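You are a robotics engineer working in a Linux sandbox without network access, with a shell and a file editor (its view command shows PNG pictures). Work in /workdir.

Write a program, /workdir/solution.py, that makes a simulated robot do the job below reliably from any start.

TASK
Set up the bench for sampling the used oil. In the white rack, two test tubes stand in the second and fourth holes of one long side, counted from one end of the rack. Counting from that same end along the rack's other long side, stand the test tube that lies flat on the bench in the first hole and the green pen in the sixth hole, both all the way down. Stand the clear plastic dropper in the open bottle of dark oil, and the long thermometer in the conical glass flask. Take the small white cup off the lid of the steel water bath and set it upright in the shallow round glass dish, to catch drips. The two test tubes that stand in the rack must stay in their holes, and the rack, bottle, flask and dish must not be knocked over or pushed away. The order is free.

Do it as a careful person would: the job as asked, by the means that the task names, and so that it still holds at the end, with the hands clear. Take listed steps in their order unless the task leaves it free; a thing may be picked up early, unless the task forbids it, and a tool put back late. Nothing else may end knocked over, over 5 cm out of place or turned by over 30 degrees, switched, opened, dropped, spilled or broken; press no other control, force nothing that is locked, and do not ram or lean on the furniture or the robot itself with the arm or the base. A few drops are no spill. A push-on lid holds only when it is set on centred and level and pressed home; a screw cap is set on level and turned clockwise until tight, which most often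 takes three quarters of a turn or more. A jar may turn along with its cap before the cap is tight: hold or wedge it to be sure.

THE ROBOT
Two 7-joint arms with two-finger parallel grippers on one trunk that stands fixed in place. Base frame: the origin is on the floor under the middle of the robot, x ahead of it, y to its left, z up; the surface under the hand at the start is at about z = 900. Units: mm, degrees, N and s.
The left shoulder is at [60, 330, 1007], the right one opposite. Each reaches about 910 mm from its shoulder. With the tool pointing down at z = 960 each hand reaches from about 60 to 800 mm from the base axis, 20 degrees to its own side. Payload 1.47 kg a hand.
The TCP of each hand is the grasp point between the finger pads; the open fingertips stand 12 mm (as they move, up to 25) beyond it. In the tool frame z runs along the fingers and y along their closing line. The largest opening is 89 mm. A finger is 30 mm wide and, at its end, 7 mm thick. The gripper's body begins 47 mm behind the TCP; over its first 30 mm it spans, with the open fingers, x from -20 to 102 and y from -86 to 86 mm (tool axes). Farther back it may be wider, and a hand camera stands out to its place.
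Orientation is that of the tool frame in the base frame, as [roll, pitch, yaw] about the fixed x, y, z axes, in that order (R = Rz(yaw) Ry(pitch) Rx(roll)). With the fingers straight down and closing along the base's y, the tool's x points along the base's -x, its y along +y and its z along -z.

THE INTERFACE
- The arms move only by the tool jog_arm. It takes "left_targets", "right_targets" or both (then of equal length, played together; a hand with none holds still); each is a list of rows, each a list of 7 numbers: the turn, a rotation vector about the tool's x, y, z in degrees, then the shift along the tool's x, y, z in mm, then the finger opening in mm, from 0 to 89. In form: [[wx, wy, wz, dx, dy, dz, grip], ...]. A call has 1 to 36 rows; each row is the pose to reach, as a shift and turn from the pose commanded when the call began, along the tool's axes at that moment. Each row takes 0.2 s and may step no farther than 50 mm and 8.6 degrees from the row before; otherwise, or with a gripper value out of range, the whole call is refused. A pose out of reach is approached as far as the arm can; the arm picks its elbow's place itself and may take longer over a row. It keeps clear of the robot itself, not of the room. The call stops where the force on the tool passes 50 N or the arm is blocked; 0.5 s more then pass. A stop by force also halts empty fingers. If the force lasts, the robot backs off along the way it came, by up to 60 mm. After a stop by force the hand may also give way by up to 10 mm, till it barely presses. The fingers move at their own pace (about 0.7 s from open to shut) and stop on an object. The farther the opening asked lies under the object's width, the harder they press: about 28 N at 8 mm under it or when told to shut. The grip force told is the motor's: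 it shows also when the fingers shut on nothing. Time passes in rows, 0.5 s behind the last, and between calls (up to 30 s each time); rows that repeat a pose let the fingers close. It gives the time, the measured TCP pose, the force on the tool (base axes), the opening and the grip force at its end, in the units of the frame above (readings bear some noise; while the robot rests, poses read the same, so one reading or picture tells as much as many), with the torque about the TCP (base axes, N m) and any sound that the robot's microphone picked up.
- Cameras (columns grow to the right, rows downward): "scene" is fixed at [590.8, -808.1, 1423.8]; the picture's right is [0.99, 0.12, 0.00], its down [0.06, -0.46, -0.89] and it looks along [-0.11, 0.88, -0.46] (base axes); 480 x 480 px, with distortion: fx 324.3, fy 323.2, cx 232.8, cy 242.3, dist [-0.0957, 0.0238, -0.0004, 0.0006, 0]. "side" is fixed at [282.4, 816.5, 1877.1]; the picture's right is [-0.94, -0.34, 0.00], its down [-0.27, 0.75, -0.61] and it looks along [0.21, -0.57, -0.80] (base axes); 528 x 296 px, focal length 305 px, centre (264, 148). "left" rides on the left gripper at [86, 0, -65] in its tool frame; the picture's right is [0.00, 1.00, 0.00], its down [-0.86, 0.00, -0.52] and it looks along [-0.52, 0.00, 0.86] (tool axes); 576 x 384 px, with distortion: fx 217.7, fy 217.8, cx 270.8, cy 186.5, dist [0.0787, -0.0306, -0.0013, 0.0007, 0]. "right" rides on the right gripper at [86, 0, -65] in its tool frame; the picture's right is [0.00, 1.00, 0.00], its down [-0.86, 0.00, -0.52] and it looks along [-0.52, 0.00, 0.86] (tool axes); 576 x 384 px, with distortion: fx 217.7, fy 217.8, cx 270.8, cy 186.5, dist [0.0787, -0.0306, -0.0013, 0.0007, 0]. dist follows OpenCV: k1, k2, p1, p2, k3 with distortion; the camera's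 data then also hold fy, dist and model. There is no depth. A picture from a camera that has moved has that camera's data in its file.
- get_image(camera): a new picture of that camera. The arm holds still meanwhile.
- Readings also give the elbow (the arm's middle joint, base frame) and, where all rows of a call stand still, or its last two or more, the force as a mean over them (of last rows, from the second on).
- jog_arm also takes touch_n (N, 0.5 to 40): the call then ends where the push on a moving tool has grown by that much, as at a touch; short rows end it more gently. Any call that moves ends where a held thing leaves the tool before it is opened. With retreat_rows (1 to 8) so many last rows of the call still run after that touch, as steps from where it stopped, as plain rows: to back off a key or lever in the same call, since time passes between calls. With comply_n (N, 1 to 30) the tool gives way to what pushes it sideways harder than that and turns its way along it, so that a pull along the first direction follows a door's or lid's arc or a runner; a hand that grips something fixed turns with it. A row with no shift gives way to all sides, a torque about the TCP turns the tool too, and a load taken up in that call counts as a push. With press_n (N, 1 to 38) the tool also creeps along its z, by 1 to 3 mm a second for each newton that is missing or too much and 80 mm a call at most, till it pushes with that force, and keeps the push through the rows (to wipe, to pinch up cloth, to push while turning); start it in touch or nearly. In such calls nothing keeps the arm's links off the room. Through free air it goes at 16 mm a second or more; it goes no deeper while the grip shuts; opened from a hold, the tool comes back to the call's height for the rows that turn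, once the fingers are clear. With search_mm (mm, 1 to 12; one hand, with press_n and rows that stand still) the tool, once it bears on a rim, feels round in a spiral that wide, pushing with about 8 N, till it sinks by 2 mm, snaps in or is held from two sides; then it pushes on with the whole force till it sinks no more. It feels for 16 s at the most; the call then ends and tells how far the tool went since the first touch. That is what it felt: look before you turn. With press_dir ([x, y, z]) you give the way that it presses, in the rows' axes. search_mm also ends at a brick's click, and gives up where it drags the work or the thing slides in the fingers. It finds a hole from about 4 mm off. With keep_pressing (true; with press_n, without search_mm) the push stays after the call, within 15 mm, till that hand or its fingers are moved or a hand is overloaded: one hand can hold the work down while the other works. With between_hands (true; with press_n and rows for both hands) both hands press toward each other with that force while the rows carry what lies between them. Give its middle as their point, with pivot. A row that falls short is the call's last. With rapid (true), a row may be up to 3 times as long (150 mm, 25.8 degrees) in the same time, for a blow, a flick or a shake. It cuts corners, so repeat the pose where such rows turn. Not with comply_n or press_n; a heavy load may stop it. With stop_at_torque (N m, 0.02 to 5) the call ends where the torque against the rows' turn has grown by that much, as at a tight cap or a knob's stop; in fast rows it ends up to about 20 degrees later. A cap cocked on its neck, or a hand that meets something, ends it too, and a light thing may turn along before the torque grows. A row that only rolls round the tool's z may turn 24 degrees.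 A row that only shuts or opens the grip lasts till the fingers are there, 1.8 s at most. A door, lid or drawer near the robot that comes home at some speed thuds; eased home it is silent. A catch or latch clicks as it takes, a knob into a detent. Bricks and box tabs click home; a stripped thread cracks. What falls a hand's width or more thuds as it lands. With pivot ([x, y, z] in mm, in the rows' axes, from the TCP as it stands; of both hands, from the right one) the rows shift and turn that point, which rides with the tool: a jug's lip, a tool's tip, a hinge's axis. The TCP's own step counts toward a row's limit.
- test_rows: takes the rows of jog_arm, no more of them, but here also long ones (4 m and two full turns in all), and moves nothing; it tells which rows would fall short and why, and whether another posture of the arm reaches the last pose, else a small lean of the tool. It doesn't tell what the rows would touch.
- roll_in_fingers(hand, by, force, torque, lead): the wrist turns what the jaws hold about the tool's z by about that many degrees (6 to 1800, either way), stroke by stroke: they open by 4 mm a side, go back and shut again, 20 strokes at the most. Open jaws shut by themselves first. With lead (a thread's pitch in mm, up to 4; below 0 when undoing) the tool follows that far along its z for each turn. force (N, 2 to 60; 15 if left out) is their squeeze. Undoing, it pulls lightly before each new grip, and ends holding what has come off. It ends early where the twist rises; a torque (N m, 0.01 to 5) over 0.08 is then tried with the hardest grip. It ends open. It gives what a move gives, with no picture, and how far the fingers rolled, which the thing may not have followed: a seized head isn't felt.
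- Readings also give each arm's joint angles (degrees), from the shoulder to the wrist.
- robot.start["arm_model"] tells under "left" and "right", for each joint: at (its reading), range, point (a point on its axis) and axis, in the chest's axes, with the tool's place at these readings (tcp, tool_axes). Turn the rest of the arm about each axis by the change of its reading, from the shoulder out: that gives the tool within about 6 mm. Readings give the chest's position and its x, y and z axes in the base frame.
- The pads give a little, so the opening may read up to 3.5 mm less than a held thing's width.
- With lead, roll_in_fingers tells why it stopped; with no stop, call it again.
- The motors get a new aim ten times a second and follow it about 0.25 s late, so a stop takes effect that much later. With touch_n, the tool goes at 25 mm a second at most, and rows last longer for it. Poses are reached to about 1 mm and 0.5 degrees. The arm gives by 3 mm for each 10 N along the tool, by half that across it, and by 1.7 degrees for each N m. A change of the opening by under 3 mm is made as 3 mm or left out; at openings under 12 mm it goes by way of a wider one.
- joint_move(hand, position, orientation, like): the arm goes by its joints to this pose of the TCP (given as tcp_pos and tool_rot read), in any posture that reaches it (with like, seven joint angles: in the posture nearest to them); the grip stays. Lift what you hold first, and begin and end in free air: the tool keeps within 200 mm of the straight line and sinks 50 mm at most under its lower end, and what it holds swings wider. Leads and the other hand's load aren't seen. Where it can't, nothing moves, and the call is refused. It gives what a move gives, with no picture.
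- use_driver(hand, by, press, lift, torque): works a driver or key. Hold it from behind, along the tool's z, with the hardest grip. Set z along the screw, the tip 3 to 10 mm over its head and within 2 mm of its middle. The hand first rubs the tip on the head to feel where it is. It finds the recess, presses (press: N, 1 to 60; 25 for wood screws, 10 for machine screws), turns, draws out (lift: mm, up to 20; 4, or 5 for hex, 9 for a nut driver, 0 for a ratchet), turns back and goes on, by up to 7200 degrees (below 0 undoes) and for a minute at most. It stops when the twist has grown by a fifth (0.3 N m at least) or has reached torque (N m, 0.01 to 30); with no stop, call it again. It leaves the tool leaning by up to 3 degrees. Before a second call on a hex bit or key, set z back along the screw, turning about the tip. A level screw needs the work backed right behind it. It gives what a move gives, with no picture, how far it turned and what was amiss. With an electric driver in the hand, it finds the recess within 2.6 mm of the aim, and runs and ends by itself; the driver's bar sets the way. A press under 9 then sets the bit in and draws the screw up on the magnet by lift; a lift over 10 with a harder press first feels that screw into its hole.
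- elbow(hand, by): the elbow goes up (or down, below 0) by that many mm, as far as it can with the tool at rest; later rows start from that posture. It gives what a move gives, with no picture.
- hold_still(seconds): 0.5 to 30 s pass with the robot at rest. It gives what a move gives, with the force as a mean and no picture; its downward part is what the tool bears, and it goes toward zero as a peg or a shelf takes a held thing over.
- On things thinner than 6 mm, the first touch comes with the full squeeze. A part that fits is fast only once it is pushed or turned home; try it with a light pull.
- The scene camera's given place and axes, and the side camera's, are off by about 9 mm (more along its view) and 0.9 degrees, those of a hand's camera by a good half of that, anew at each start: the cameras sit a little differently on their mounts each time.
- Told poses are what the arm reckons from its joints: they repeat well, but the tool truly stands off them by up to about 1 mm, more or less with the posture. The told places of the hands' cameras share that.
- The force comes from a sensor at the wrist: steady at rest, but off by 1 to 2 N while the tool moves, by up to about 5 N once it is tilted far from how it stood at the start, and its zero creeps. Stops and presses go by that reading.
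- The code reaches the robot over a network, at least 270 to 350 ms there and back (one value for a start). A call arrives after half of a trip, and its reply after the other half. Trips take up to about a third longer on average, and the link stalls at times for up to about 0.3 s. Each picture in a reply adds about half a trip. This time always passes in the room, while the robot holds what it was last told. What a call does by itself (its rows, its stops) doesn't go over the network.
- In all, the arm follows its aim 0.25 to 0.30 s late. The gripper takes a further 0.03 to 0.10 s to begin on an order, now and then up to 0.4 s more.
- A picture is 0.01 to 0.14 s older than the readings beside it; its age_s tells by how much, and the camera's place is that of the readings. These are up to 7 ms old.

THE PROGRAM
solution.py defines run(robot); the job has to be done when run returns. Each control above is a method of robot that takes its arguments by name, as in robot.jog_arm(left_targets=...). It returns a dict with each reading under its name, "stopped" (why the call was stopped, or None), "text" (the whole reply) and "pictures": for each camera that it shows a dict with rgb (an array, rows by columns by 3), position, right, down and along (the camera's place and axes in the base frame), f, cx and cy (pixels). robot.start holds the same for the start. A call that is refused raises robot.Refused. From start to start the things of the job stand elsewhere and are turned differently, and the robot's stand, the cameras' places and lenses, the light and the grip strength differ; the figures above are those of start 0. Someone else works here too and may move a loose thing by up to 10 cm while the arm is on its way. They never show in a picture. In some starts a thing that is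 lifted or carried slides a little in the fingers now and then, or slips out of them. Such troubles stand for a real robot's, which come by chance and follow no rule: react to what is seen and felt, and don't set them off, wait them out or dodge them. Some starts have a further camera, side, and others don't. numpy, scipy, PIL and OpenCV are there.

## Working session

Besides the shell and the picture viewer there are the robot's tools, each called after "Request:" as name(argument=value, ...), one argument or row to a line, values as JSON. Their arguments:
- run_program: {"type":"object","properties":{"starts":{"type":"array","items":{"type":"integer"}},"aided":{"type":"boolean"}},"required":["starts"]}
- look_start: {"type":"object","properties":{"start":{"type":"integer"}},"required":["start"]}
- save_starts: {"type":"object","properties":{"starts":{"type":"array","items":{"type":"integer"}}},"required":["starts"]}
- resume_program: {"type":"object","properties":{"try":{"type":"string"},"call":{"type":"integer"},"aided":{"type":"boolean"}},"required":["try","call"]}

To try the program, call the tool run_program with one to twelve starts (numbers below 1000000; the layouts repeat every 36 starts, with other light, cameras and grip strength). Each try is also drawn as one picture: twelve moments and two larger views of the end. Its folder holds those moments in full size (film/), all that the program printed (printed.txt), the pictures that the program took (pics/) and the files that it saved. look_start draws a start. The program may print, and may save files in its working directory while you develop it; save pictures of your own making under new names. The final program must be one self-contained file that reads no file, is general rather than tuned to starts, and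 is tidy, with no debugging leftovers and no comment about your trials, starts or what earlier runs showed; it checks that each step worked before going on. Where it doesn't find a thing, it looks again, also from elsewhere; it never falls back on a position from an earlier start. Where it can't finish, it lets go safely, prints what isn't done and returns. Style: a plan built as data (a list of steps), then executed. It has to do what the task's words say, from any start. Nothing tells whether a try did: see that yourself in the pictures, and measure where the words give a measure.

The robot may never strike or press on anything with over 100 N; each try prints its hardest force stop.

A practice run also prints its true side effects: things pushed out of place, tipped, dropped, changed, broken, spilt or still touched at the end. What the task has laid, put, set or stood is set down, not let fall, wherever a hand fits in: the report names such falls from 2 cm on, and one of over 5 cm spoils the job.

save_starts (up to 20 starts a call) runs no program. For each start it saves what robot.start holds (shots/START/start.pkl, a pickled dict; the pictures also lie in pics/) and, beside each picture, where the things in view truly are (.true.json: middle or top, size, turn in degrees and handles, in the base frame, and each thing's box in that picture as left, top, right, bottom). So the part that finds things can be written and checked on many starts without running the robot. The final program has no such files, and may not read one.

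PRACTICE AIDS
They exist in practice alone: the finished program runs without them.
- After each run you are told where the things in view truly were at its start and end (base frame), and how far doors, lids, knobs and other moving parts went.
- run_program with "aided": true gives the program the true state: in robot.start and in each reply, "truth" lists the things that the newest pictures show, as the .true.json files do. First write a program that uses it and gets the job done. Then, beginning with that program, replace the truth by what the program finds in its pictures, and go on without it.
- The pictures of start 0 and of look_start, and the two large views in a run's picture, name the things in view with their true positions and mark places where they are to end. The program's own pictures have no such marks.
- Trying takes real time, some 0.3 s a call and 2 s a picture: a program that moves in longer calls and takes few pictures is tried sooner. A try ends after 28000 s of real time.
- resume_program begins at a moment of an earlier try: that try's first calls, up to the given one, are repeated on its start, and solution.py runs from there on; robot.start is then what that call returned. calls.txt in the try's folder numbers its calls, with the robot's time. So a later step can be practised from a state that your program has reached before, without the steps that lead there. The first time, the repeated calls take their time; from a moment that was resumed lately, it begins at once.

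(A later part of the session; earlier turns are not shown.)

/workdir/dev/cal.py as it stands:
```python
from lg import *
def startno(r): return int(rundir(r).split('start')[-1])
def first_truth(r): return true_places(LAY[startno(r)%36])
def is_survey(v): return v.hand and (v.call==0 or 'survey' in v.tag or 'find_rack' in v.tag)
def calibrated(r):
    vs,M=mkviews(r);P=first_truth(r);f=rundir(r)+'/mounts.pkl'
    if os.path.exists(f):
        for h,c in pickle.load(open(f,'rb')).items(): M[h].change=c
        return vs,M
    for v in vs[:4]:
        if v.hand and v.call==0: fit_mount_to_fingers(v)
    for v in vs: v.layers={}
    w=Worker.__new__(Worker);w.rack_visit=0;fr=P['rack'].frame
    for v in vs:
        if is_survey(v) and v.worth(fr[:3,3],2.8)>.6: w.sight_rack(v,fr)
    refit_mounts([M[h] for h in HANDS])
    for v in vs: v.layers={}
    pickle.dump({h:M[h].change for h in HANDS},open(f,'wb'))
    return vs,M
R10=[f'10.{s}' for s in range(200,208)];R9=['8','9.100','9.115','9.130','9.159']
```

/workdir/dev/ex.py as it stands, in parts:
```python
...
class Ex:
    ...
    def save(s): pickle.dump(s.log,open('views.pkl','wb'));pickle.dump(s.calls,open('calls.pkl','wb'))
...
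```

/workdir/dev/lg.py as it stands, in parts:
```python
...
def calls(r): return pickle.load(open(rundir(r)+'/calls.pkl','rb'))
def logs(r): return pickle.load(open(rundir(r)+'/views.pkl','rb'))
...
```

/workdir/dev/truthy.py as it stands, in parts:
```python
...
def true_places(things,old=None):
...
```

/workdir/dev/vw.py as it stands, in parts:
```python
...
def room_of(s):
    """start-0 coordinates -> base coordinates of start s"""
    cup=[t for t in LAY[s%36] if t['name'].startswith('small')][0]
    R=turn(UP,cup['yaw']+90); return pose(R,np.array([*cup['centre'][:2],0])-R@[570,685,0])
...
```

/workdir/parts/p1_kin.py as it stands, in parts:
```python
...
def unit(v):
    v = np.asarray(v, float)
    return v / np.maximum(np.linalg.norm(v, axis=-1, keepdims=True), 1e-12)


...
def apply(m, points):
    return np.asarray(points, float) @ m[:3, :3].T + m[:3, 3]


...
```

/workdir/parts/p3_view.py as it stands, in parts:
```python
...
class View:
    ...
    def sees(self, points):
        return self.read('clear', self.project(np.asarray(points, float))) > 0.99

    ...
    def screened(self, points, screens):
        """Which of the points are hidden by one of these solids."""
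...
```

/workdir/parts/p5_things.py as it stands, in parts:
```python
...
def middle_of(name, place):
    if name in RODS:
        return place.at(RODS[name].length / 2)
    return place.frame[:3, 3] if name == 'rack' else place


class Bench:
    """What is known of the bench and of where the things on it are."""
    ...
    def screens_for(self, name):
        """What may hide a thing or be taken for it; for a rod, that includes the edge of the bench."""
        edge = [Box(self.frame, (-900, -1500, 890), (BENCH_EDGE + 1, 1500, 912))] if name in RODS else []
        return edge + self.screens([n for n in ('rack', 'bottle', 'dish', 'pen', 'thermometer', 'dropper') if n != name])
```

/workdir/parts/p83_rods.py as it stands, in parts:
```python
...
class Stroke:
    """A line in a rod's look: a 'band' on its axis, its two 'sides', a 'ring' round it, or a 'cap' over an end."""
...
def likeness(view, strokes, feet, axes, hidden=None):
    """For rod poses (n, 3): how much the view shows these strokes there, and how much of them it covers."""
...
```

View /workdir/dev/a.png

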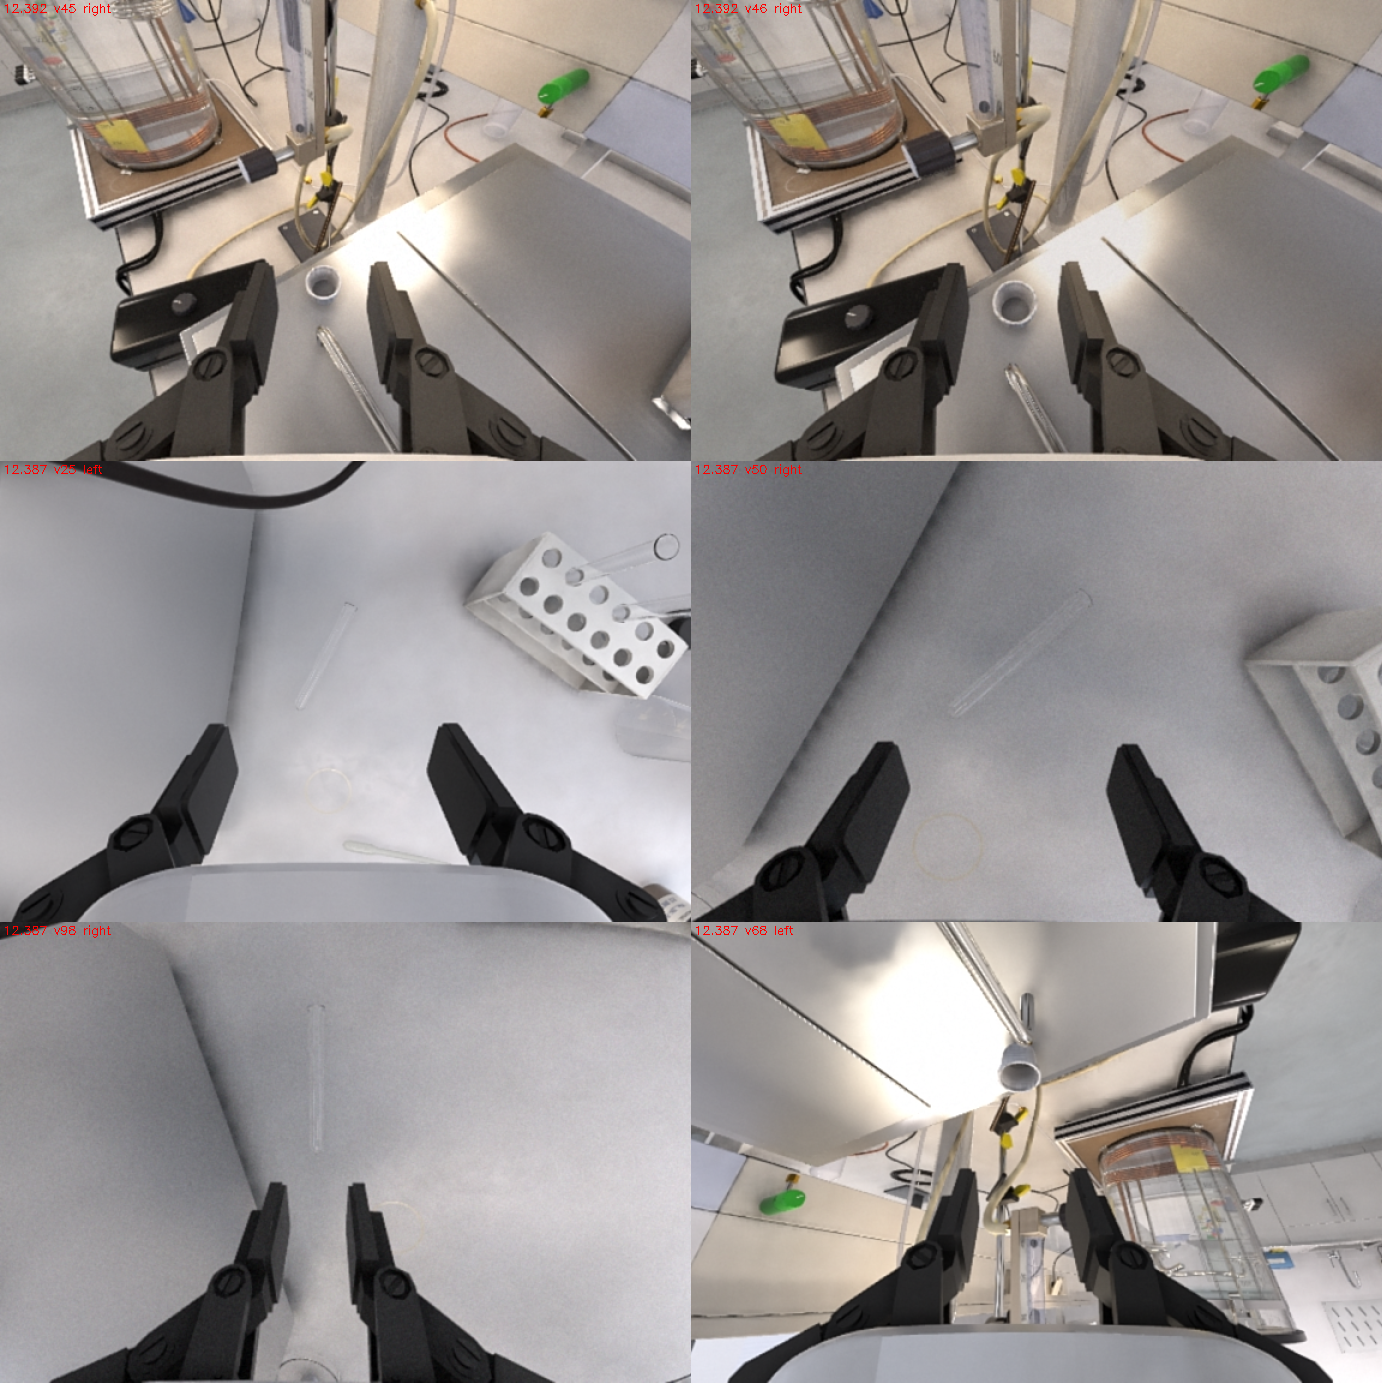

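```bash
cd /workdir/dev; cat >> cal.py <<'E'
R11=['11.300','11.301','11.302','11.305'];R12=['12.385','12.386','12.392','12.362','12.381','12.387']
E
cat > u10.py <<'E'
from cal import *
rows=[];ring=LOOKS['test tube'][2];ring=Stroke(ring.shape,ring.span,ring.radius,ring.beside,ring.layer,ring.contrast,1)
for r in R10+R11+R12:
    vs,M=calibrated(r);B=Bench(room_of(startno(r)));T=first_truth(r);B.places.update(T);t=T['test tube'];scr=B.screens_for('test tube')
    for v in vs:
        if not v.hand: continue
        P=true_places(v.truth) if v.truth else T
        if v.load is not None: break
        t=P.get('test tube',t);rim=t.at(149.);d=np.linalg.norm(v.eye-rim)
        if d>420 or not v.sees(rim) or v.screened(rim[None],scr)[0]: continue
        ax=unit(t.axis*[1,1,0]);sd=np.cross(UP,ax);G=np.array(list(product(np.arange(-4,4.1,.5),np.arange(-3,3.1,.5))))
        f=lambda e:likeness(v,[ring],t.foot+(G[:,:1]+e)*ax+G[:,1:]*sd,np.tile(ax,(len(G),1)))[0].max()
        s=unit(v.eye-rim);rows.append((d,np.degrees(np.arcsin(s@ax)),np.degrees(np.arctan2(abs(s@sd),s[2])),f(0),f(-148) if v.sees(t.foot) else np.nan,r=='12.387'))
R=np.array(rows,float);np.save('ring.npy',R)
for lo,hi in((0,250),(250,330),(330,420)):
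  for a in((-90,-35),(-35,-15),(-15,0),(0,15),(15,30),(30,45),(45,90)):
    m=(R[:,0]>lo)&(R[:,0]<=hi)&(R[:,1]>a[0])&(R[:,1]<=a[1])
    if m.any(): print(hi,a,m.sum(),np.percentile(R[m,3],[10,50,90]).round(2),'foot',np.nanpercentile(R[m,4],[50,90]).round(2),'387:',R[m&(R[:,5]>0),3].round(1))
E
python u10.py 2>/dev/null
```

```text
250 (-90, -35) 2 [0.32 0.33 0.35] foot [0.22 0.24] 387: []
250 (-35, -15) 9 [0.29 0.46 0.66] foot [0.07 0.17] 387: [0.5]
250 (0, 15) 1 [1. 1. 1.] foot [0.38 0.38] 387: []
250 (15, 30) 12 [0.95 0.99 1.  ] foot [0.09 0.17] 387: []
250 (30, 45) 6 [0.99 1.   1.  ] foot [0.08 0.11] 387: []
250 (45, 90) 1 [0.99 0.99 0.99] foot [0.32 0.32] 387: []
330 (-35, -15) 6 [0.27 0.36 0.46] foot [0.13 0.22] 387: [0.3]
330 (-15, 0) 6 [0.6  0.77 0.91] foot [0.12 0.16] 387: []
330 (0, 15) 21 [0.77 0.88 0.97] foot [0.06 0.29] 387: []
330 (15, 30) 4 [0.68 0.84 0.91] foot [0.04 0.06] 387: []
330 (30, 45) 1 [0.93 0.93 0.93] foot [nan nan] 387: []
420 (-90, -35) 2 [0.13 0.39 0.65] foot [0.14 0.14] 387: []
420 (-35, -15) 11 [0.18 0.31 0.7 ] foot [0.13 0.22] 387: [0.3 0.2 0.4]
420 (-15, 0) 37 [0.29 0.55 0.8 ] foot [0.08 0.14] 387: [0.4 0.4 0.2 0.2 0.6 0.6 0.3 0.4 0.5 0.3]
420 (0, 15) 13 [0.45 0.69 0.87] foot [0.06 0.15] 387: [0.9]
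420 (15, 30) 10 [0.43 0.67 0.95] foot [0.05 0.18] 387: []
420 (30, 45) 2 [0.75 0.84 0.94] foot [0.05 0.1 ] 387: []
420 (45, 90) 1 [0.94 0.94 0.94] foot [nan nan] 387: []
```

```bash
cd /workdir/dev; cat > h1.py <<'E'
from cal import *
def true_held(l,name):
    I=np.linalg.inv(l['tool']);h=l['hold'];exp=h['rod'];best=None
    for t in l['truth'] or []:
        if NAMES.get(t['name'],t['name'])!=name: continue
        c=apply(I,t['centre'])
        if np.linalg.norm(c-middle_of(name,exp))<40:
            best=c,t
    return best
if __name__=='__main__':
  for r in eval(sys.argv[1]):
    out=[];seen=set()
    for i,l in enumerate(logs(r)):
        h=l['hold']
        if not(h and h['rod'] is not None and l['tag'].split()[-2:]==['insert','look'] or (h and h['rod'] is not None and l['tag'].endswith('insert look'))): continue
        n=h['name']
        if n in seen: continue
        seen.add(n);b=true_held(l,n)
        if b is None: out.append(f'v{i} {n[:3]} ?');continue
        c,t=b;e=h['rod'];d=c-middle_of(n,e);perp=np.cross([0,1,0],e.axis)
        out.append(f"v{i} {n[:3]} sl{d@e.axis:.0f} y{d[1]:.0f} p{d@perp:.1f} t{90-abs(t['tilt']):.0f}")
    print(r,' | '.join(out))
E
python -c "
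from cal import *
print([l['tag'] for l in logs('12.385')][28:33])"; python h1.py "R11+R12"
```

```text
['carry_out attempt stand take_rod come_over', 'attempt stand insert refresh look_at', 'carry_out attempt stand insert has_moved', 'run carry_out attempt stand insert', 'run carry_out attempt stand insert']
11.300 
11.301 
11.302 
11.305 
12.385 
12.386 
12.392 
12.362 
12.381 
12.387 
```

```bash
cd /workdir/dev; sed -i "s/if not(h and h\['rod'\] is not None and l.*continue/if not(h and h['rod'] is not None and l['tag'].endswith('insert')): continue/" h1.py; python h1.py "R11+R12"
```

```text
11.300 v26 tes sl1 y-1 p0.2 t0 | v32 pen sl3 y0 p1.8 t0 | v40 dro sl-4 y-1 p0.1 t0 | v71 the sl-4 y-1 p0.8 t0
11.301 v29 tes sl3 y-1 p-2.7 t-5 | v40 pen sl4 y1 p1.4 t0 | v46 dro sl1 y-0 p-1.7 t-2 | v58 the sl-1 y1 p-0.4 t0
11.302 v32 tes sl3 y2 p0.2 t0 | v39 pen sl1 y-2 p-0.1 t0 | v45 dro sl3 y-0 p1.0 t0 | v59 the sl0 y-0 p0.1 t-10
11.305 v27 tes sl1 y-0 p0.8 t0 | v34 pen sl3 y0 p0.1 t0 | v80 dro sl-2 y-1 p-3.7 t-4 | v113 the sl-2 y0 p-0.1 t0
12.385 v31 tes sl3 y-1 p0.2 t-2 | v38 pen sl1 y1 p-0.7 t0 | v44 dro sl2 y0 p1.6 t0 | v58 the sl-1 y1 p0.9 t0
12.386 v24 tes sl2 y-1 p1.1 t0 | v30 pen sl3 y1 p0.7 t1 | v36 dro sl3 y-1 p0.9 t0 | v50 the sl0 y1 p0.1 t0
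12.392 v28 tes sl1 y3 p-0.6 t0 | v34 pen sl2 y1 p-0.8 t0 | v42 dro sl4 y1 p2.9 t0 | v89 the sl2 y3 p0.2 t0
12.362 v25 tes sl1 y-0 p0.7 t-3 | v34 pen sl1 y-0 p2.0 t1 | v40 dro sl1 y-0 p1.0 t0 | v55 the sl-0 y0 p0.8 t0
12.381 v23 tes sl1 y-0 p1.2 t0 | v32 pen sl4 y-2 p-0.3 t1 | v38 dro sl-1 y4 p0.1 t0 | v52 the sl1 y-2 p0.6 t0
12.387 v57 pen sl2 y0 p0.7 t0 | v63 dro sl2 y0 p1.0 t0 | v81 the sl-0 y-1 p0.1 t0 | v104 tes sl0 y0 p0.2 t0
```

```bash
cd /workdir/dev; python - <<'E'
from cal import *
for r in R11+R12:
    C=calls(r);last=None
    for i,(n,k,rd,T,dt) in enumerate(C):
        if 'refused' in rd:
            h=k['hand'];q=np.array(last[h+'_joint angles']);g=np.array(k['like']);nx=C[i+1][2]
            print(r,i,h[0],q.round(),'->',g.round(),np.array(last[h+'_tcp_pos']).round(),np.array(k['position']).round(),'got',(np.array(nx[h+'_joint angles'])-g).round())
        elif 'left_tcp_pos' in rd: last=rd
E
```

```text
11.300 214 r [ 31.  26.  -8.  56. -67.  22.  39.] -> [ 31.  26. -48.  49. -91. -51. 125.] [ 751.  -22. 1407.] [ 653.  -77. 1406.] got [ -9.  -3.  19.  -0. -11.   5.   1.]
11.300 219 r [   8.   30.  -25.   54. -100.  -55.  158.] -> [ 23.  33. -37.  63. -45.  -0.  64.] [ 713. -173. 1280.] [ 847. -288. 1337.] got [ -8.  -2.  12.  -2. -17.   4.  10.]
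11.301 200 r [-44. -12.  49.  99. -46.  27. 116.] -> [ -26.    2.   15.  105. -120.  -36.  127.] [ 665. -262. 1339.] [ 615. -262. 1126.] got [-29.   1.  30.  -0.  -3.   1.   2.]
11.301 203 r [ -55.    3.   45.  105. -122.  -35.  129.] -> [ -50.   -2.   64.  102. -115.   27.  118.] [ 615. -262. 1125.] [ 700. -203. 1285.] got [ 10.   1. -10.   0.  -0.   1.  -0.]
11.302 141 r [-28.  -3.  16. 105. -91.   2.  53.] -> [ -46.    5.   32.   99. -120.  -26.  122.] [ 692. -398. 1250.] [ 666. -330. 1166.] got [ 20.  -1. -22.   1.   4.  -1.  -3.]
11.305 254 l [ 35.  34.  -8.  55.  26.  79. 119.] -> [ 66.  20. -16.  93. -52.  16.  41.] [ 604.  -86. 1094.] [ 513. -247. 1113.] got [-4. -0.  4. -0. -2.  1.  1.]
12.385 208 r [ -54.   -7.   61.  102.   99.    2. -123.] -> [ -56.   -5.   64.  109.  128.  -32. -132.] [ 689. -284. 1287.] [ 593. -401. 1128.] got [ 23.   2. -21.   1.  -5.  -2.   4.]
12.392 337 r [ -4.  -8. -19.  88. -17.  35.  18.] -> [ 30.  31. -20.  44.   4.  29.   9.] [ 593. -598. 1403.] [ 778.  -84. 1421.] got [-10.  -2.  19.   3. -18.  -1.   8.]
12.392 383 l [-33.   5.  16.  70.  18.  79. -28.] -> [ -3.  38.  27.  46.  37.  47. -57.] [ 612.  439. 1289.] [ 793.   81. 1292.] got [-4.  1.  9.  1. -6. -2.  2.]
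12.362 141 r [ 66. -10. -34. 114.  46.  29. -77.] -> [ 58. -11. -20. 124.  98. -26. -88.] [ 556.    0. 1188.] [ 570. -159. 1121.] got [-81. -12.  69.  13. -38.  22.  50.]
12.362 143 r [-23. -22.  49. 137.  60.  -4. -38.] -> [  37.  -26.  -13.  137.  108.  -49. -111.] [ 570. -159. 1121.] [ 469. -400. 1114.] got [-86. -33.  58.  18. -57.  70.  73.]
12.362 145 r [-49. -59.  44. 155.  51.  21. -38.] -> [ -6. -43.  15. 146.  79. -14. -74.] [ 470. -400. 1112.] [ 482. -381. 1242.] got [ -2.  -1.   0.   2. -10.   1.  10.]
12.362 147 r [ -7. -44.  16. 148.  70. -13. -64.] -> [  37.  -26.  -13.  137.  108.  -49. -111.] [ 482. -380. 1242.] [ 469. -400. 1114.] got [-89. -36.  59.  18. -53.  72.  71.]
12.362 149 r [-52. -62.  46. 155.  54.  23. -40.] -> [ -7. -44.  16. 146.  81. -13. -76.] [ 468. -400. 1114.] [ 478. -380. 1247.] got [ 1.  0. -1.  0. -1. -1.  1.]
12.362 151 r [ -6. -44.  15. 146.  80. -14. -75.] -> [  37.  -26.  -13.  137.  108.  -49. -111.] [ 478. -380. 1247.] [ 469. -400. 1114.] got [-88. -35.  58.  18. -54.  72.  72.]
12.362 153 r [-51. -61.  45. 155.  54.  23. -39.] -> [  4. -40.  12. 143.  79. -13. -51.] [ 469. -399. 1114.] [ 500. -325. 1250.] got [-29.  -7.  17.  -2.  16.  19.  -7.]
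12.362 155 r [-25. -47.  29. 141.  96.   7. -57.] -> [ 59. -19. -22. 130. 105. -48. -62.] [ 500. -324. 1250.] [ 511. -281. 1114.] got [-104.  -37.   75.   18.  -46.   67.   68.]
12.362 157 r [-44. -56.  53. 148.  59.  20.   6.] -> [  7. -37.  16. 139.  82. -14. -28.] [ 511. -281. 1114.] [ 505. -267. 1261.] got [-25.  -7.  15.  -1.  11.  17.  -2.]
12.362 159 r [-18. -44.  30. 138.  93.   3. -30.] -> [ 59. -19. -22. 130. 105. -48. -62.] [ 505. -268. 1262.] [ 511. -281. 1114.] got [-101.  -35.   74.   18.  -50.   65.   70.]
12.362 214 l [ 35.  20.  25.  72.  -9.  90. 131.] -> [ 31.   4.   9. 109. -63.  19.  48.] [ 395. -123. 1090.] [ 568.  -80. 1126.] got [-8.  0.  8. -0. -1.  1.  1.]
12.362 227 l [  1. -15.  51. 117. -76.  16. 110.] -> [  5.  21.  49.  99.  -1. -24. -15.] [ 397. -168. 1195.] [ 557. -189. 1277.] got [ 21.  -4. -33.  -2. -24.  -2.  33.]
12.387 241 r [-33. -18.  32. 128.  77.  25. -56.] -> [-39.   7.  61. 108.  57. -36. -51.] [ 613. -297. 1125.] [ 693. -298. 1273.] got [  8.  -1. -10.   1.  -1.   1.   3.]
```

```bash
cd /workdir; wc -l parts/*; ls dev | head -100; ls runs | tail -20
```

```text
    13 parts/p0_head.py
   148 parts/p1_kin.py
   245 parts/p2_space.py
   246 parts/p3_view.py
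   123 parts/p4_calib.py
   168 parts/p5_things.py
   236 parts/p6_ways.py
   131 parts/p7_arms.py
    71 parts/p81_bench.py
    72 parts/p82_rings.py
   187 parts/p83_rods.py
    48 parts/p91_move.py
   227 parts/p92_find.py
   370 parts/p93_work.py
  2285 total
__pycache__
a.png
aid.py
b.png
b1.png
b2.png
bak
c.png
c1.py
c2.py
c3.py
cal.py
cl.py
col.py
d1.py
d2.py
dr.sh
dry.py
dv.py
e1.py
e2.py
e3.py
e4.py
e5.py
e6.py
ed.py
ex.py
fixlog.py
h1.py
hv.py
k0.py
layouts.pkl
lg.py
lib.py
m0.pkl
mont.py
mv.py
nt.sh
o1.txt
o2.txt
old_work.txt
r0.py
r1.py
r2.py
r3.py
r4.py
r4h.py
r5.py
r6.py
r7.py
ring.npy
s1.py
s2.py
s3.py
s4.py
s5.py
s6.py
s7.py
s8.py
sh.py
sv.py
t1.py
t10.py
t11.py
t12.py
t13.py
t14.py
t15.py
t16.py
t17.py
t18.py
t2.py
t3.py
t4.py
t5.py
t6.py
t7.py
t8.py
t9.py
tab.py
tab2.py
truthy.py
u1.py
u10.py
u2.py
u3.py
u4.py
u5.py
u6.py
u7.py
u8.py
u9.py
vw.py
009_start130
009_start159
010_start200
010_start201
010_start202
010_start203
010_start204
010_start205
010_start206
010_start207
011_start300
011_start301
011_start302
011_start305
012_start362
012_start381
012_start385
012_start386
012_start387
012_start392
```

```bash
cd /workdir; cat parts/p0_head* parts/p1_kin* parts/p2_space*
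```

```text
import warnings
from contextlib import suppress
from copy import copy
from dataclasses import dataclass
from functools import lru_cache
from itertools import product

import cv2
import numpy as np
from scipy import ndimage
from scipy.optimize import least_squares
from scipy.spatial.transform import Rotation

# ---------------------------------------------------------------- geometry and kinematics

UP = np.array([0.0, 0.0, 1.0])
HANDS = ('left', 'right')
OTHER = {'left': 'right', 'right': 'left'}
SHOULDER = {'left': np.array([60.0, 330.0, 1007.0]), 'right': np.array([60.0, -330.0, 1007.0])}
LINKS = ((0, 0, 0), (-90, 0, 0), (90, 0, 293), (90, 52.5, 0), (90, 77.5, 342.5), (90, 0, 0), (-90, 76, 97))
FLANGE_TO_TCP = 149.8
JOINT_SIGN = {'left': np.array([-1, 1, -1, -1, -1, 1, -1.0]), 'right': np.array([1, 1, 1, -1, 1, 1, 1.0])}
JOINT_ZERO = np.array([0, 0, 0, 180, 0, 0, 0.0])
JOINT_LOW = np.array([-175, -116, -175, 24, -175, -95, -175.0])
JOINT_HIGH = np.array([175, 118, 175, 165, 175, 178, 175.0])


def unit(v):
    v = np.asarray(v, float)
    return v / np.maximum(np.linalg.norm(v, axis=-1, keepdims=True), 1e-12)


def heading(degrees):
    a = np.radians(degrees)
    return np.stack([np.cos(a), np.sin(a), np.zeros_like(a)], -1)


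def bearing(v):
    return float(np.degrees(np.arctan2(v[1], v[0])))


def wrap(degrees):
    return (np.asarray(degrees) + 180.0) % 360.0 - 180.0


def turn(axis, degrees):
    return Rotation.from_rotvec(unit(axis) * np.radians(degrees)).as_matrix()


def pose(rotation, position):
    m = np.eye(4)
    m[:3, :3], m[:3, 3] = rotation, position
    return m


def tool_axes(x, z):
    return np.stack([x, np.cross(z, x), z], 1)


def shifted(m, by):
    return pose(m[:3, :3], m[:3, 3] + by)


def apply(m, points):
    return np.asarray(points, float) @ m[:3, :3].T + m[:3, 3]


def pose_gap(a, b):
    """Distance and angle between two poses."""
    angle = Rotation.from_matrix(a[:3, :3].T @ b[:3, :3]).magnitude()
    return float(np.linalg.norm(a[:3, 3] - b[:3, 3])), float(np.degrees(angle))


def link_matrix(index, theta):
    alpha, a, d = LINKS[index]
    ca, sa = np.cos(np.radians(alpha)), np.sin(np.radians(alpha))
    c, s = np.cos(theta), np.sin(theta)
    m = np.zeros(np.shape(theta) + (4, 4))
    m[..., 0, 0], m[..., 0, 1], m[..., 0, 3] = c, -s, a
    m[..., 1, 0], m[..., 1, 1], m[..., 1, 2], m[..., 1, 3] = s * ca, c * ca, -sa, -sa * d
    m[..., 2, 0], m[..., 2, 1], m[..., 2, 2], m[..., 2, 3] = s * sa, c * sa, ca, ca * d
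    m[..., 3, 3] = 1.0
    return m


def link_frames(hand, joints):
    """Frames of the seven links and of the tool, for joint readings of shape (..., 7)."""
    theta = np.radians(np.asarray(joints, float) * JOINT_SIGN[hand] + JOINT_ZERO)
    m = pose(np.eye(3), SHOULDER[hand])
    frames = []
    for i in range(7):
        m = m @ link_matrix(i, theta[..., i])
        frames.append(m)
    frames.append(m @ pose(np.eye(3), [0, 0, FLANGE_TO_TCP]))
    return np.stack(frames, -3)


def postures(hand, tool, step=4.0):
    """All postures that put the tool at this pose, sampled along the last joint."""
    t7 = np.radians(np.arange(-174.0, 174.1, step))
    f6 = tool @ pose(np.eye(3), [0, 0, -FLANGE_TO_TCP]) @ np.linalg.inv(link_matrix(6, t7))
    u6 = np.einsum('nji,nj->ni', f6[:, :3, :3], SHOULDER[hand] - f6[:, :3, 3])
    upper, fore = np.array([-52.5, -293.0]), np.array([77.5, -342.5])
    lu, lf = np.linalg.norm(upper), np.linalg.norm(fore)
    cosine = (lu ** 2 + lf ** 2 - (u6 ** 2).sum(1)) / (2 * lu * lf)
    start = np.arctan2(upper[1], upper[0])
    t4 = np.arccos(np.clip(cosine, -1, 1)) + start - np.arctan2(fore[1], fore[0])
    ax, az = lu * np.cos(start - t4) - fore[0], fore[1] - lu * np.sin(start - t4)
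    sine = az / np.maximum(np.hypot(u6[:, 0], u6[:, 1]), 1e-9)
    ok = (np.abs(cosine) < 1) & (np.abs(sine) < 1)
    if not ok.any():
        return np.zeros((0, 7))
    t7, f6, u6, t4, ax, sine = (x[ok] for x in (t7, f6, u6, t4, ax, sine))
    found = []
    for branch in (np.arcsin(sine), np.pi - np.arcsin(sine)):
        t6 = branch - np.arctan2(u6[:, 1], u6[:, 0])
        t5 = np.arctan2(0 * ax, ax) - np.arctan2(-u6[:, 2], np.cos(t6) * u6[:, 0] - np.sin(t6) * u6[:, 1])
        r = f6[:, :3, :3] @ (link_matrix(3, t4) @ link_matrix(4, t5) @ link_matrix(5, t6))[:, :3, :3].swapaxes(1, 2)
        t1, t3 = np.arctan2(r[:, 1, 2], r[:, 0, 2]), np.arctan2(r[:, 2, 1], -r[:, 2, 0])
        t2 = np.arccos(np.clip(r[:, 2, 2], -1, 1))
        found.append(np.stack([t1, t2, t3, t4, t5, t6, t7], 1))
        found.append(np.stack([t1 + np.pi, -t2, t3 + np.pi, t4, t5, t6, t7], 1))
    joints = wrap((np.degrees(np.concatenate(found)) - JOINT_ZERO) * JOINT_SIGN[hand])
    return joints[joint_margin(joints) > 0]


def joint_margin(joints):
    return np.minimum(joints - JOINT_LOW, JOINT_HIGH - joints).min(-1)


def follow(hand, joints, tools):
    """Least-motion tracking of tool poses from postures (n, 7): gives (n, poses, 7) and who kept up."""
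    q = np.array(joints, float)
    track, ok = [], np.ones(len(q), bool)
    for tool in tools:
        for _ in range(4):
            f = link_frames(hand, q)
            tcp = f[:, 7, :3, 3]
            spin = Rotation.from_matrix(tool[:3, :3] @ f[:, 7, :3, :3].swapaxes(1, 2)).as_rotvec()
            miss = np.concatenate([tool[:3, 3] - tcp, 300 * spin], 1)
            axes = f[:, :7, :3, 2] * JOINT_SIGN[hand][:, None]
            jac = np.concatenate([np.cross(axes, tcp[:, None] - f[:, :7, :3, 3]), 300 * axes], 2)
            gain = np.linalg.solve(jac.swapaxes(1, 2) @ jac + 25 * np.eye(6), miss[..., None])
            q = q + np.clip(np.degrees(jac @ gain)[..., 0], -12, 12)
        ok &= (np.linalg.norm(miss, axis=1) < 1.0) & (joint_margin(q) > 0)
        track.append(q)
    return np.stack(track, 1), ok


def between(a, b, mm=25.0, degrees=6.0):
    """Poses on the straight way from a (left out) to b."""
    distance, angle = pose_gap(a, b)
    n = max(1, int(np.ceil(max(distance / mm, angle / degrees))))
    spin = Rotation.from_matrix(a[:3, :3].T @ b[:3, :3]).as_rotvec()
    return [pose(a[:3, :3] @ Rotation.from_rotvec(spin * k / n).as_matrix(),
                 a[:3, 3] + (b[:3, 3] - a[:3, 3]) * k / n) for k in range(1, n + 1)]


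def along(corners, mm=25.0, degrees=6.0):
    """Poses on the straight ways from corner to corner, the first one included."""
    return [corners[0]] + [p for a, b in zip(corners, corners[1:]) for p in between(a, b, mm, degrees)]
# ---------------------------------------------------------------- what the arms must keep clear of

def beads(a, b, radius, end_radius=None, spacing=0.6):
    """Spheres (x, y, z, r) strung from a to b."""
    end_radius = radius if end_radius is None else end_radius
    n = 1 + int(np.ceil(np.linalg.norm(np.subtract(b, a)) / (spacing * min(radius, end_radius))))
    return np.linspace([*a, radius], [*b, end_radius], n)


ARM_SPHERES = (
    (0, beads((0, 0, -260), (0, 0, 0), 58, spacing=1.0)),
    (1, np.concatenate([beads((0, 0, 0), (0, 0, 80), 54), beads((0, 0, 80), (0, -120, 65), 54),
                        beads((0, -130, 0), (0, -200, 0), 50)])),
    (2, beads((0, 0, -80), (52, 0, 0), 52)),
    (3, np.concatenate([beads((0, 0, 0), (0, 0, 85), 50), beads((0, 0, 85), (77, -80, 80), 48),
                        beads((77, -100, 0), (77, -200, 0), 45)])),
    (4, np.concatenate([beads((0, 0, -130), (0, 50, -50), 42), beads((0, 50, -50), (0, 50, 0), 43)])),
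    (5, np.concatenate([beads((0, 0, 0), (76, -15, 0), 45), beads((76, -15, 0), (76, 85, 0), 41),
                        [[45, 35, 0, 40]]])),
)
LINK_SPHERES = {'right': ARM_SPHERES,
                'left': tuple((i, s * ([1, 1, -1, 1] if i % 2 else [1, -1, 1, 1])) for i, s in ARM_SPHERES)}


def fingertip(opening):
    """How far the fingertips stand beyond the TCP."""
    return 25.3 - 13.1 * (abs(opening - 20.0) / 69.0) ** 2.2


BODY_SPHERES = np.concatenate([
    beads((0, -29, -68), (0, 29, -68), 24), beads((0, -23, -95), (0, 23, -95), 31),
    beads((0, -15, -125), (0, 15, -125), 38), beads((40, 0, -130), (90, 0, -90), 11, spacing=1.5),
    [[95, 0, -82, 26], [-43, 0, -100, 27], [0, 45, -160, 15], [0, -45, -160, 15]]])


@lru_cache(maxsize=None)
def hand_spheres(opening):
    """The gripper with its camera and fingers, in the tool frame."""
    parts = [BODY_SPHERES]
    half, tip = opening / 2, fingertip(opening)
    for side in (-1, 1):
        parts += [beads((-11, side * (half + 3.5), tip - 4), (11, side * (half + 3.5), tip - 4), 4, spacing=2)]
        parts += [beads((x, side * (half + 7), tip - 17), (x, side * (half + 8), tip - 48), 8, spacing=1.4)
                  for x in (-7, 7)]
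        parts += [beads((0, side * (half + 15), tip - 56), (0, side * (48 + 0.55 * half), -50), 15, spacing=1.2),
                  [[0, side * (42 + 0.3 * half), -66, 16]]]
    return np.concatenate(parts)


def arm_spheres(hand, joints):
    """Spheres of the arm's links for postures (n, 7), shape (n, m, 4), and the tool poses."""
    frames = link_frames(hand, joints)
    return np.concatenate([placed(frames[:, i], s) for i, s in LINK_SPHERES[hand]], 1), frames[:, 7]


def placed(frames, spheres):
    """Spheres carried by frames (n, 4, 4)."""
    out = np.empty((len(frames), len(spheres), 4))
    out[..., :3] = spheres[:, :3] @ frames[:, :3, :3].swapaxes(1, 2) + frames[:, None, :3, 3]
    out[..., 3] = spheres[:, 3]
    return out


class Box:
    def __init__(self, frame, low, high):
        self.inverse = np.linalg.inv(frame)
        self.middle, self.half = np.add(high, low) / 2, np.subtract(high, low) / 2

    def distance(self, points):
        d = np.abs(apply(self.inverse, points) - self.middle) - self.half
        return np.linalg.norm(np.maximum(d, 0), axis=-1) + np.minimum(d.max(-1), 0)


class Capsule:
    def __init__(self, a, b, radius):
        self.a, self.span, self.radius = np.array(a, float), np.subtract(b, a), radius

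    def distance(self, points):
        d = points - self.a
        t = np.clip(d @ self.span / max(self.span @ self.span, 1e-9), 0, 1)
        return np.linalg.norm(d - t[..., None] * self.span, axis=-1) - self.radius


class Column:
    """An upright cylinder."""

    def __init__(self, centre, radius, top):
        self.centre, self.radius, self.top = np.array(centre[:2], float), radius, top

    def distance(self, points):
        side = np.linalg.norm(points[..., :2] - self.centre, axis=-1) - self.radius
        above = points[..., 2] - self.top
        return np.hypot(np.maximum(side, 0), np.maximum(above, 0)) + np.minimum(np.maximum(side, above), 0)


def gap(spheres, solids):
    """Least distance from each set of spheres (..., m, 4) to the solids."""
    least = np.full(spheres.shape[:-2], 1e3)
    points = np.ascontiguousarray(spheres[..., :3])
    for solid in solids:
        least = np.minimum(least, (solid.distance(points) - spheres[..., 3]).min(-1))
    return least


def mutual_gap(a, b):
    """Least distance between sets of spheres (n, i, 4) and (n, j, 4) or (j, 4)."""
    pa, pb = a[..., :3], b[..., :3]
    square = (pa ** 2).sum(-1)[..., :, None] + (pb ** 2).sum(-1)[..., None, :] - 2 * pa @ pb.swapaxes(-1, -2)
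    return (np.sqrt(np.maximum(square, 0)) - a[..., :, None, 3] - b[..., None, :, 3]).min((-1, -2))


TRUNK = [Box(np.eye(4), (-140, -440, 0), (170, 440, 745)), Capsule((-60, 0, 740), (-60, 0, 1480), 40),
         Box(np.eye(4), (-130, -110, 1430), (30, 110, 1560))]
NEAR_SHOULDER = sum(len(s) for i, s in ARM_SPHERES if i <= 2)
BEYOND_ELBOW = sum(len(s) for i, s in ARM_SPHERES if i <= 3)
BASE_COLUMN = len(ARM_SPHERES[0][1])
JOINT_SWEEP = np.array([12, 12, 8, 9, 4, 5, 2.5])  # about how many mm the hand moves for a degree of each joint
EASY_POSTURE = np.array([25, 5, 0, 85, 0, 50, 0])
EASY_RANGE = np.array([75, 55, 70, 70, 100, 100, 150])
LINK_ROOM = 18.0


class Space:
    """The room as one arm meets it, with a given opening and load."""

    def __init__(self, hand, solids, other_arm, opening, load=None):
        self.hand, self.solids, self.other_arm = hand, list(solids) + TRUNK, other_arm
        self.tool = hand_spheres(opening)
        if load is not None:
            self.tool = np.concatenate([self.tool, load])

    def tool_gap(self, tools):
        return gap(placed(np.reshape(tools, (-1, 4, 4)), self.tool), self.solids)

    def link_gap(self, joints):
        links, tools = arm_spheres(self.hand, np.reshape(joints, (-1, 7)))
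        tool = placed(tools, self.tool)
        moving = links[:, BASE_COLUMN:]
        own = mutual_gap(np.concatenate([links[:, BEYOND_ELBOW:], tool], 1), links[:, :NEAR_SHOULDER])
        own = np.minimum(own, mutual_gap(tool, links[:, NEAR_SHOULDER:BEYOND_ELBOW]))
        other = mutual_gap(np.concatenate([moving, tool], 1), self.other_arm)
        return np.minimum(gap(moving, self.solids), np.minimum(own + 10, other - 15))

    def gap(self, joints):
        joints = np.reshape(joints, (-1, 7))
        return np.minimum(self.link_gap(joints), self.tool_gap(link_frames(self.hand, joints)[:, 7]))

    def route(self, start, goal, rng, margin=32.0):
        """Postures to pass on the way to the goal (grown from both ends, then shortened), or None."""
        ends = np.array([start, goal])
        end_room = self.gap(ends) - 4

        def free(a, b):
            way = np.linspace(a, b, 2 + int(sweep(b - a) / 30))
            for part in (way[2::6], way):
                needed = np.minimum((end_room + 0.06 * sweep(part[:, None] - ends)).min(1), margin)
                if len(part) and (self.gap(part) < needed).any():
                    return False
            return True

        def grow(tree, aim, longest):
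            nodes, parents = tree
            near = int(np.argmin(sweep(np.array(nodes) - aim)))
            step = aim - nodes[near]
            new = nodes[near] + step * min(1.0, longest / max(sweep(step), 1e-6))
            if not free(nodes[near], new):
                return None
            nodes.append(new)
            parents.append(near)
            return new

        def branch(tree):
            nodes, parents = tree
            chain, i = [], len(nodes) - 1
            while i >= 0:
                chain.append(nodes[i])
                i = parents[i]
            return chain

        def shorten(way):
            for _ in range(3):
                way = [p for a, b in zip(way, way[1:]) for p in (a, (a + b) / 2)] + [way[-1]]
                short, i = [way[0]], 0
                while i < len(way) - 1:
                    i = next((j for j in range(len(way) - 1, i + 1, -1) if free(way[i], way[j])), i + 1)
                    short.append(way[i])
                way = short
            return way

        if free(start, goal):
            return [goal]
        trees = [([start], [-1]), ([goal], [-1])]
        for k in range(1200):
            slack = 35 + k / 8
            aim = rng.uniform(np.maximum(ends.min(0) - slack, JOINT_LOW + 6), np.minimum(ends.max(0) + slack, JOINT_HIGH - 6))
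            new = grow(trees[k % 2], aim, rng.uniform(200, 700))
            if new is not None and grow(trees[1 - k % 2], new, 1e9) is not None:
                return shorten(branch(trees[0])[::-1] + branch(trees[1])[1:])[1:]
        return None

    def best_posture(self, now, ways, shunned=()):
        """Of ways (cost, corners, ...) the cheapest that the arm can track: (cost, first posture, way), or None."""
        best = None
        for way in sorted(ways, key=lambda w: w[0]):
            if best is not None and way[0] + 8 > best[0]:
                break
            corners = way[1]
            q = postures(self.hand, corners[0], 7.0)
            q = q[joint_margin(q) > 4]
            for bad in shunned:
                q = q[np.abs(q - bad).max(1) > 20]
            if not len(q):
                continue
            cost = way[0] + posture_cost(q, now)
            keep = np.argsort(cost)[:40]
            q, cost = q[keep], cost[keep]
            room, margin = self.link_gap(q), joint_margin(q)
            keep = np.argsort(cost + tightness(room, margin))[:14]
            keep = keep[room[keep] > LINK_ROOM]
            if not len(keep) or (best is not None and (cost + tightness(room, margin))[keep].min() > best[0]):
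                continue
            q, cost, room, margin = q[keep], cost[keep], room[keep], margin[keep]
            if len(corners) > 1:
                track, ok = follow(self.hand, q, along(corners, 40.0, 10.0)[1:])
                room = np.minimum(room, self.link_gap(track).reshape(len(q), -1).min(1))
                margin = np.where(ok, np.minimum(margin, joint_margin(track).min(1)), -1.0)
            cost = np.where((room > LINK_ROOM) & (margin > 3), cost + tightness(room, margin), np.inf)
            if np.isfinite(cost.min()) and (best is None or cost.min() < best[0]):
                best = float(cost.min()), q[cost.argmin()], way
        return best


def sweep(change):
    """Roughly how far the hand moves for a change of the joints."""
    return (np.abs(change) * JOINT_SWEEP).sum(-1)


def posture_cost(joints, now):
    """Grows with the way from the present posture and with how contorted the arm is."""
    contortion = np.maximum(np.abs(joints - EASY_POSTURE) - EASY_RANGE, 0).sum(-1)
    return sweep(joints - now) / 200 + contortion / 12


def tightness(room, margin):
    return 0.4 * np.maximum(65 - room, 0) + 0.6 * np.maximum(22 - margin, 0)
```

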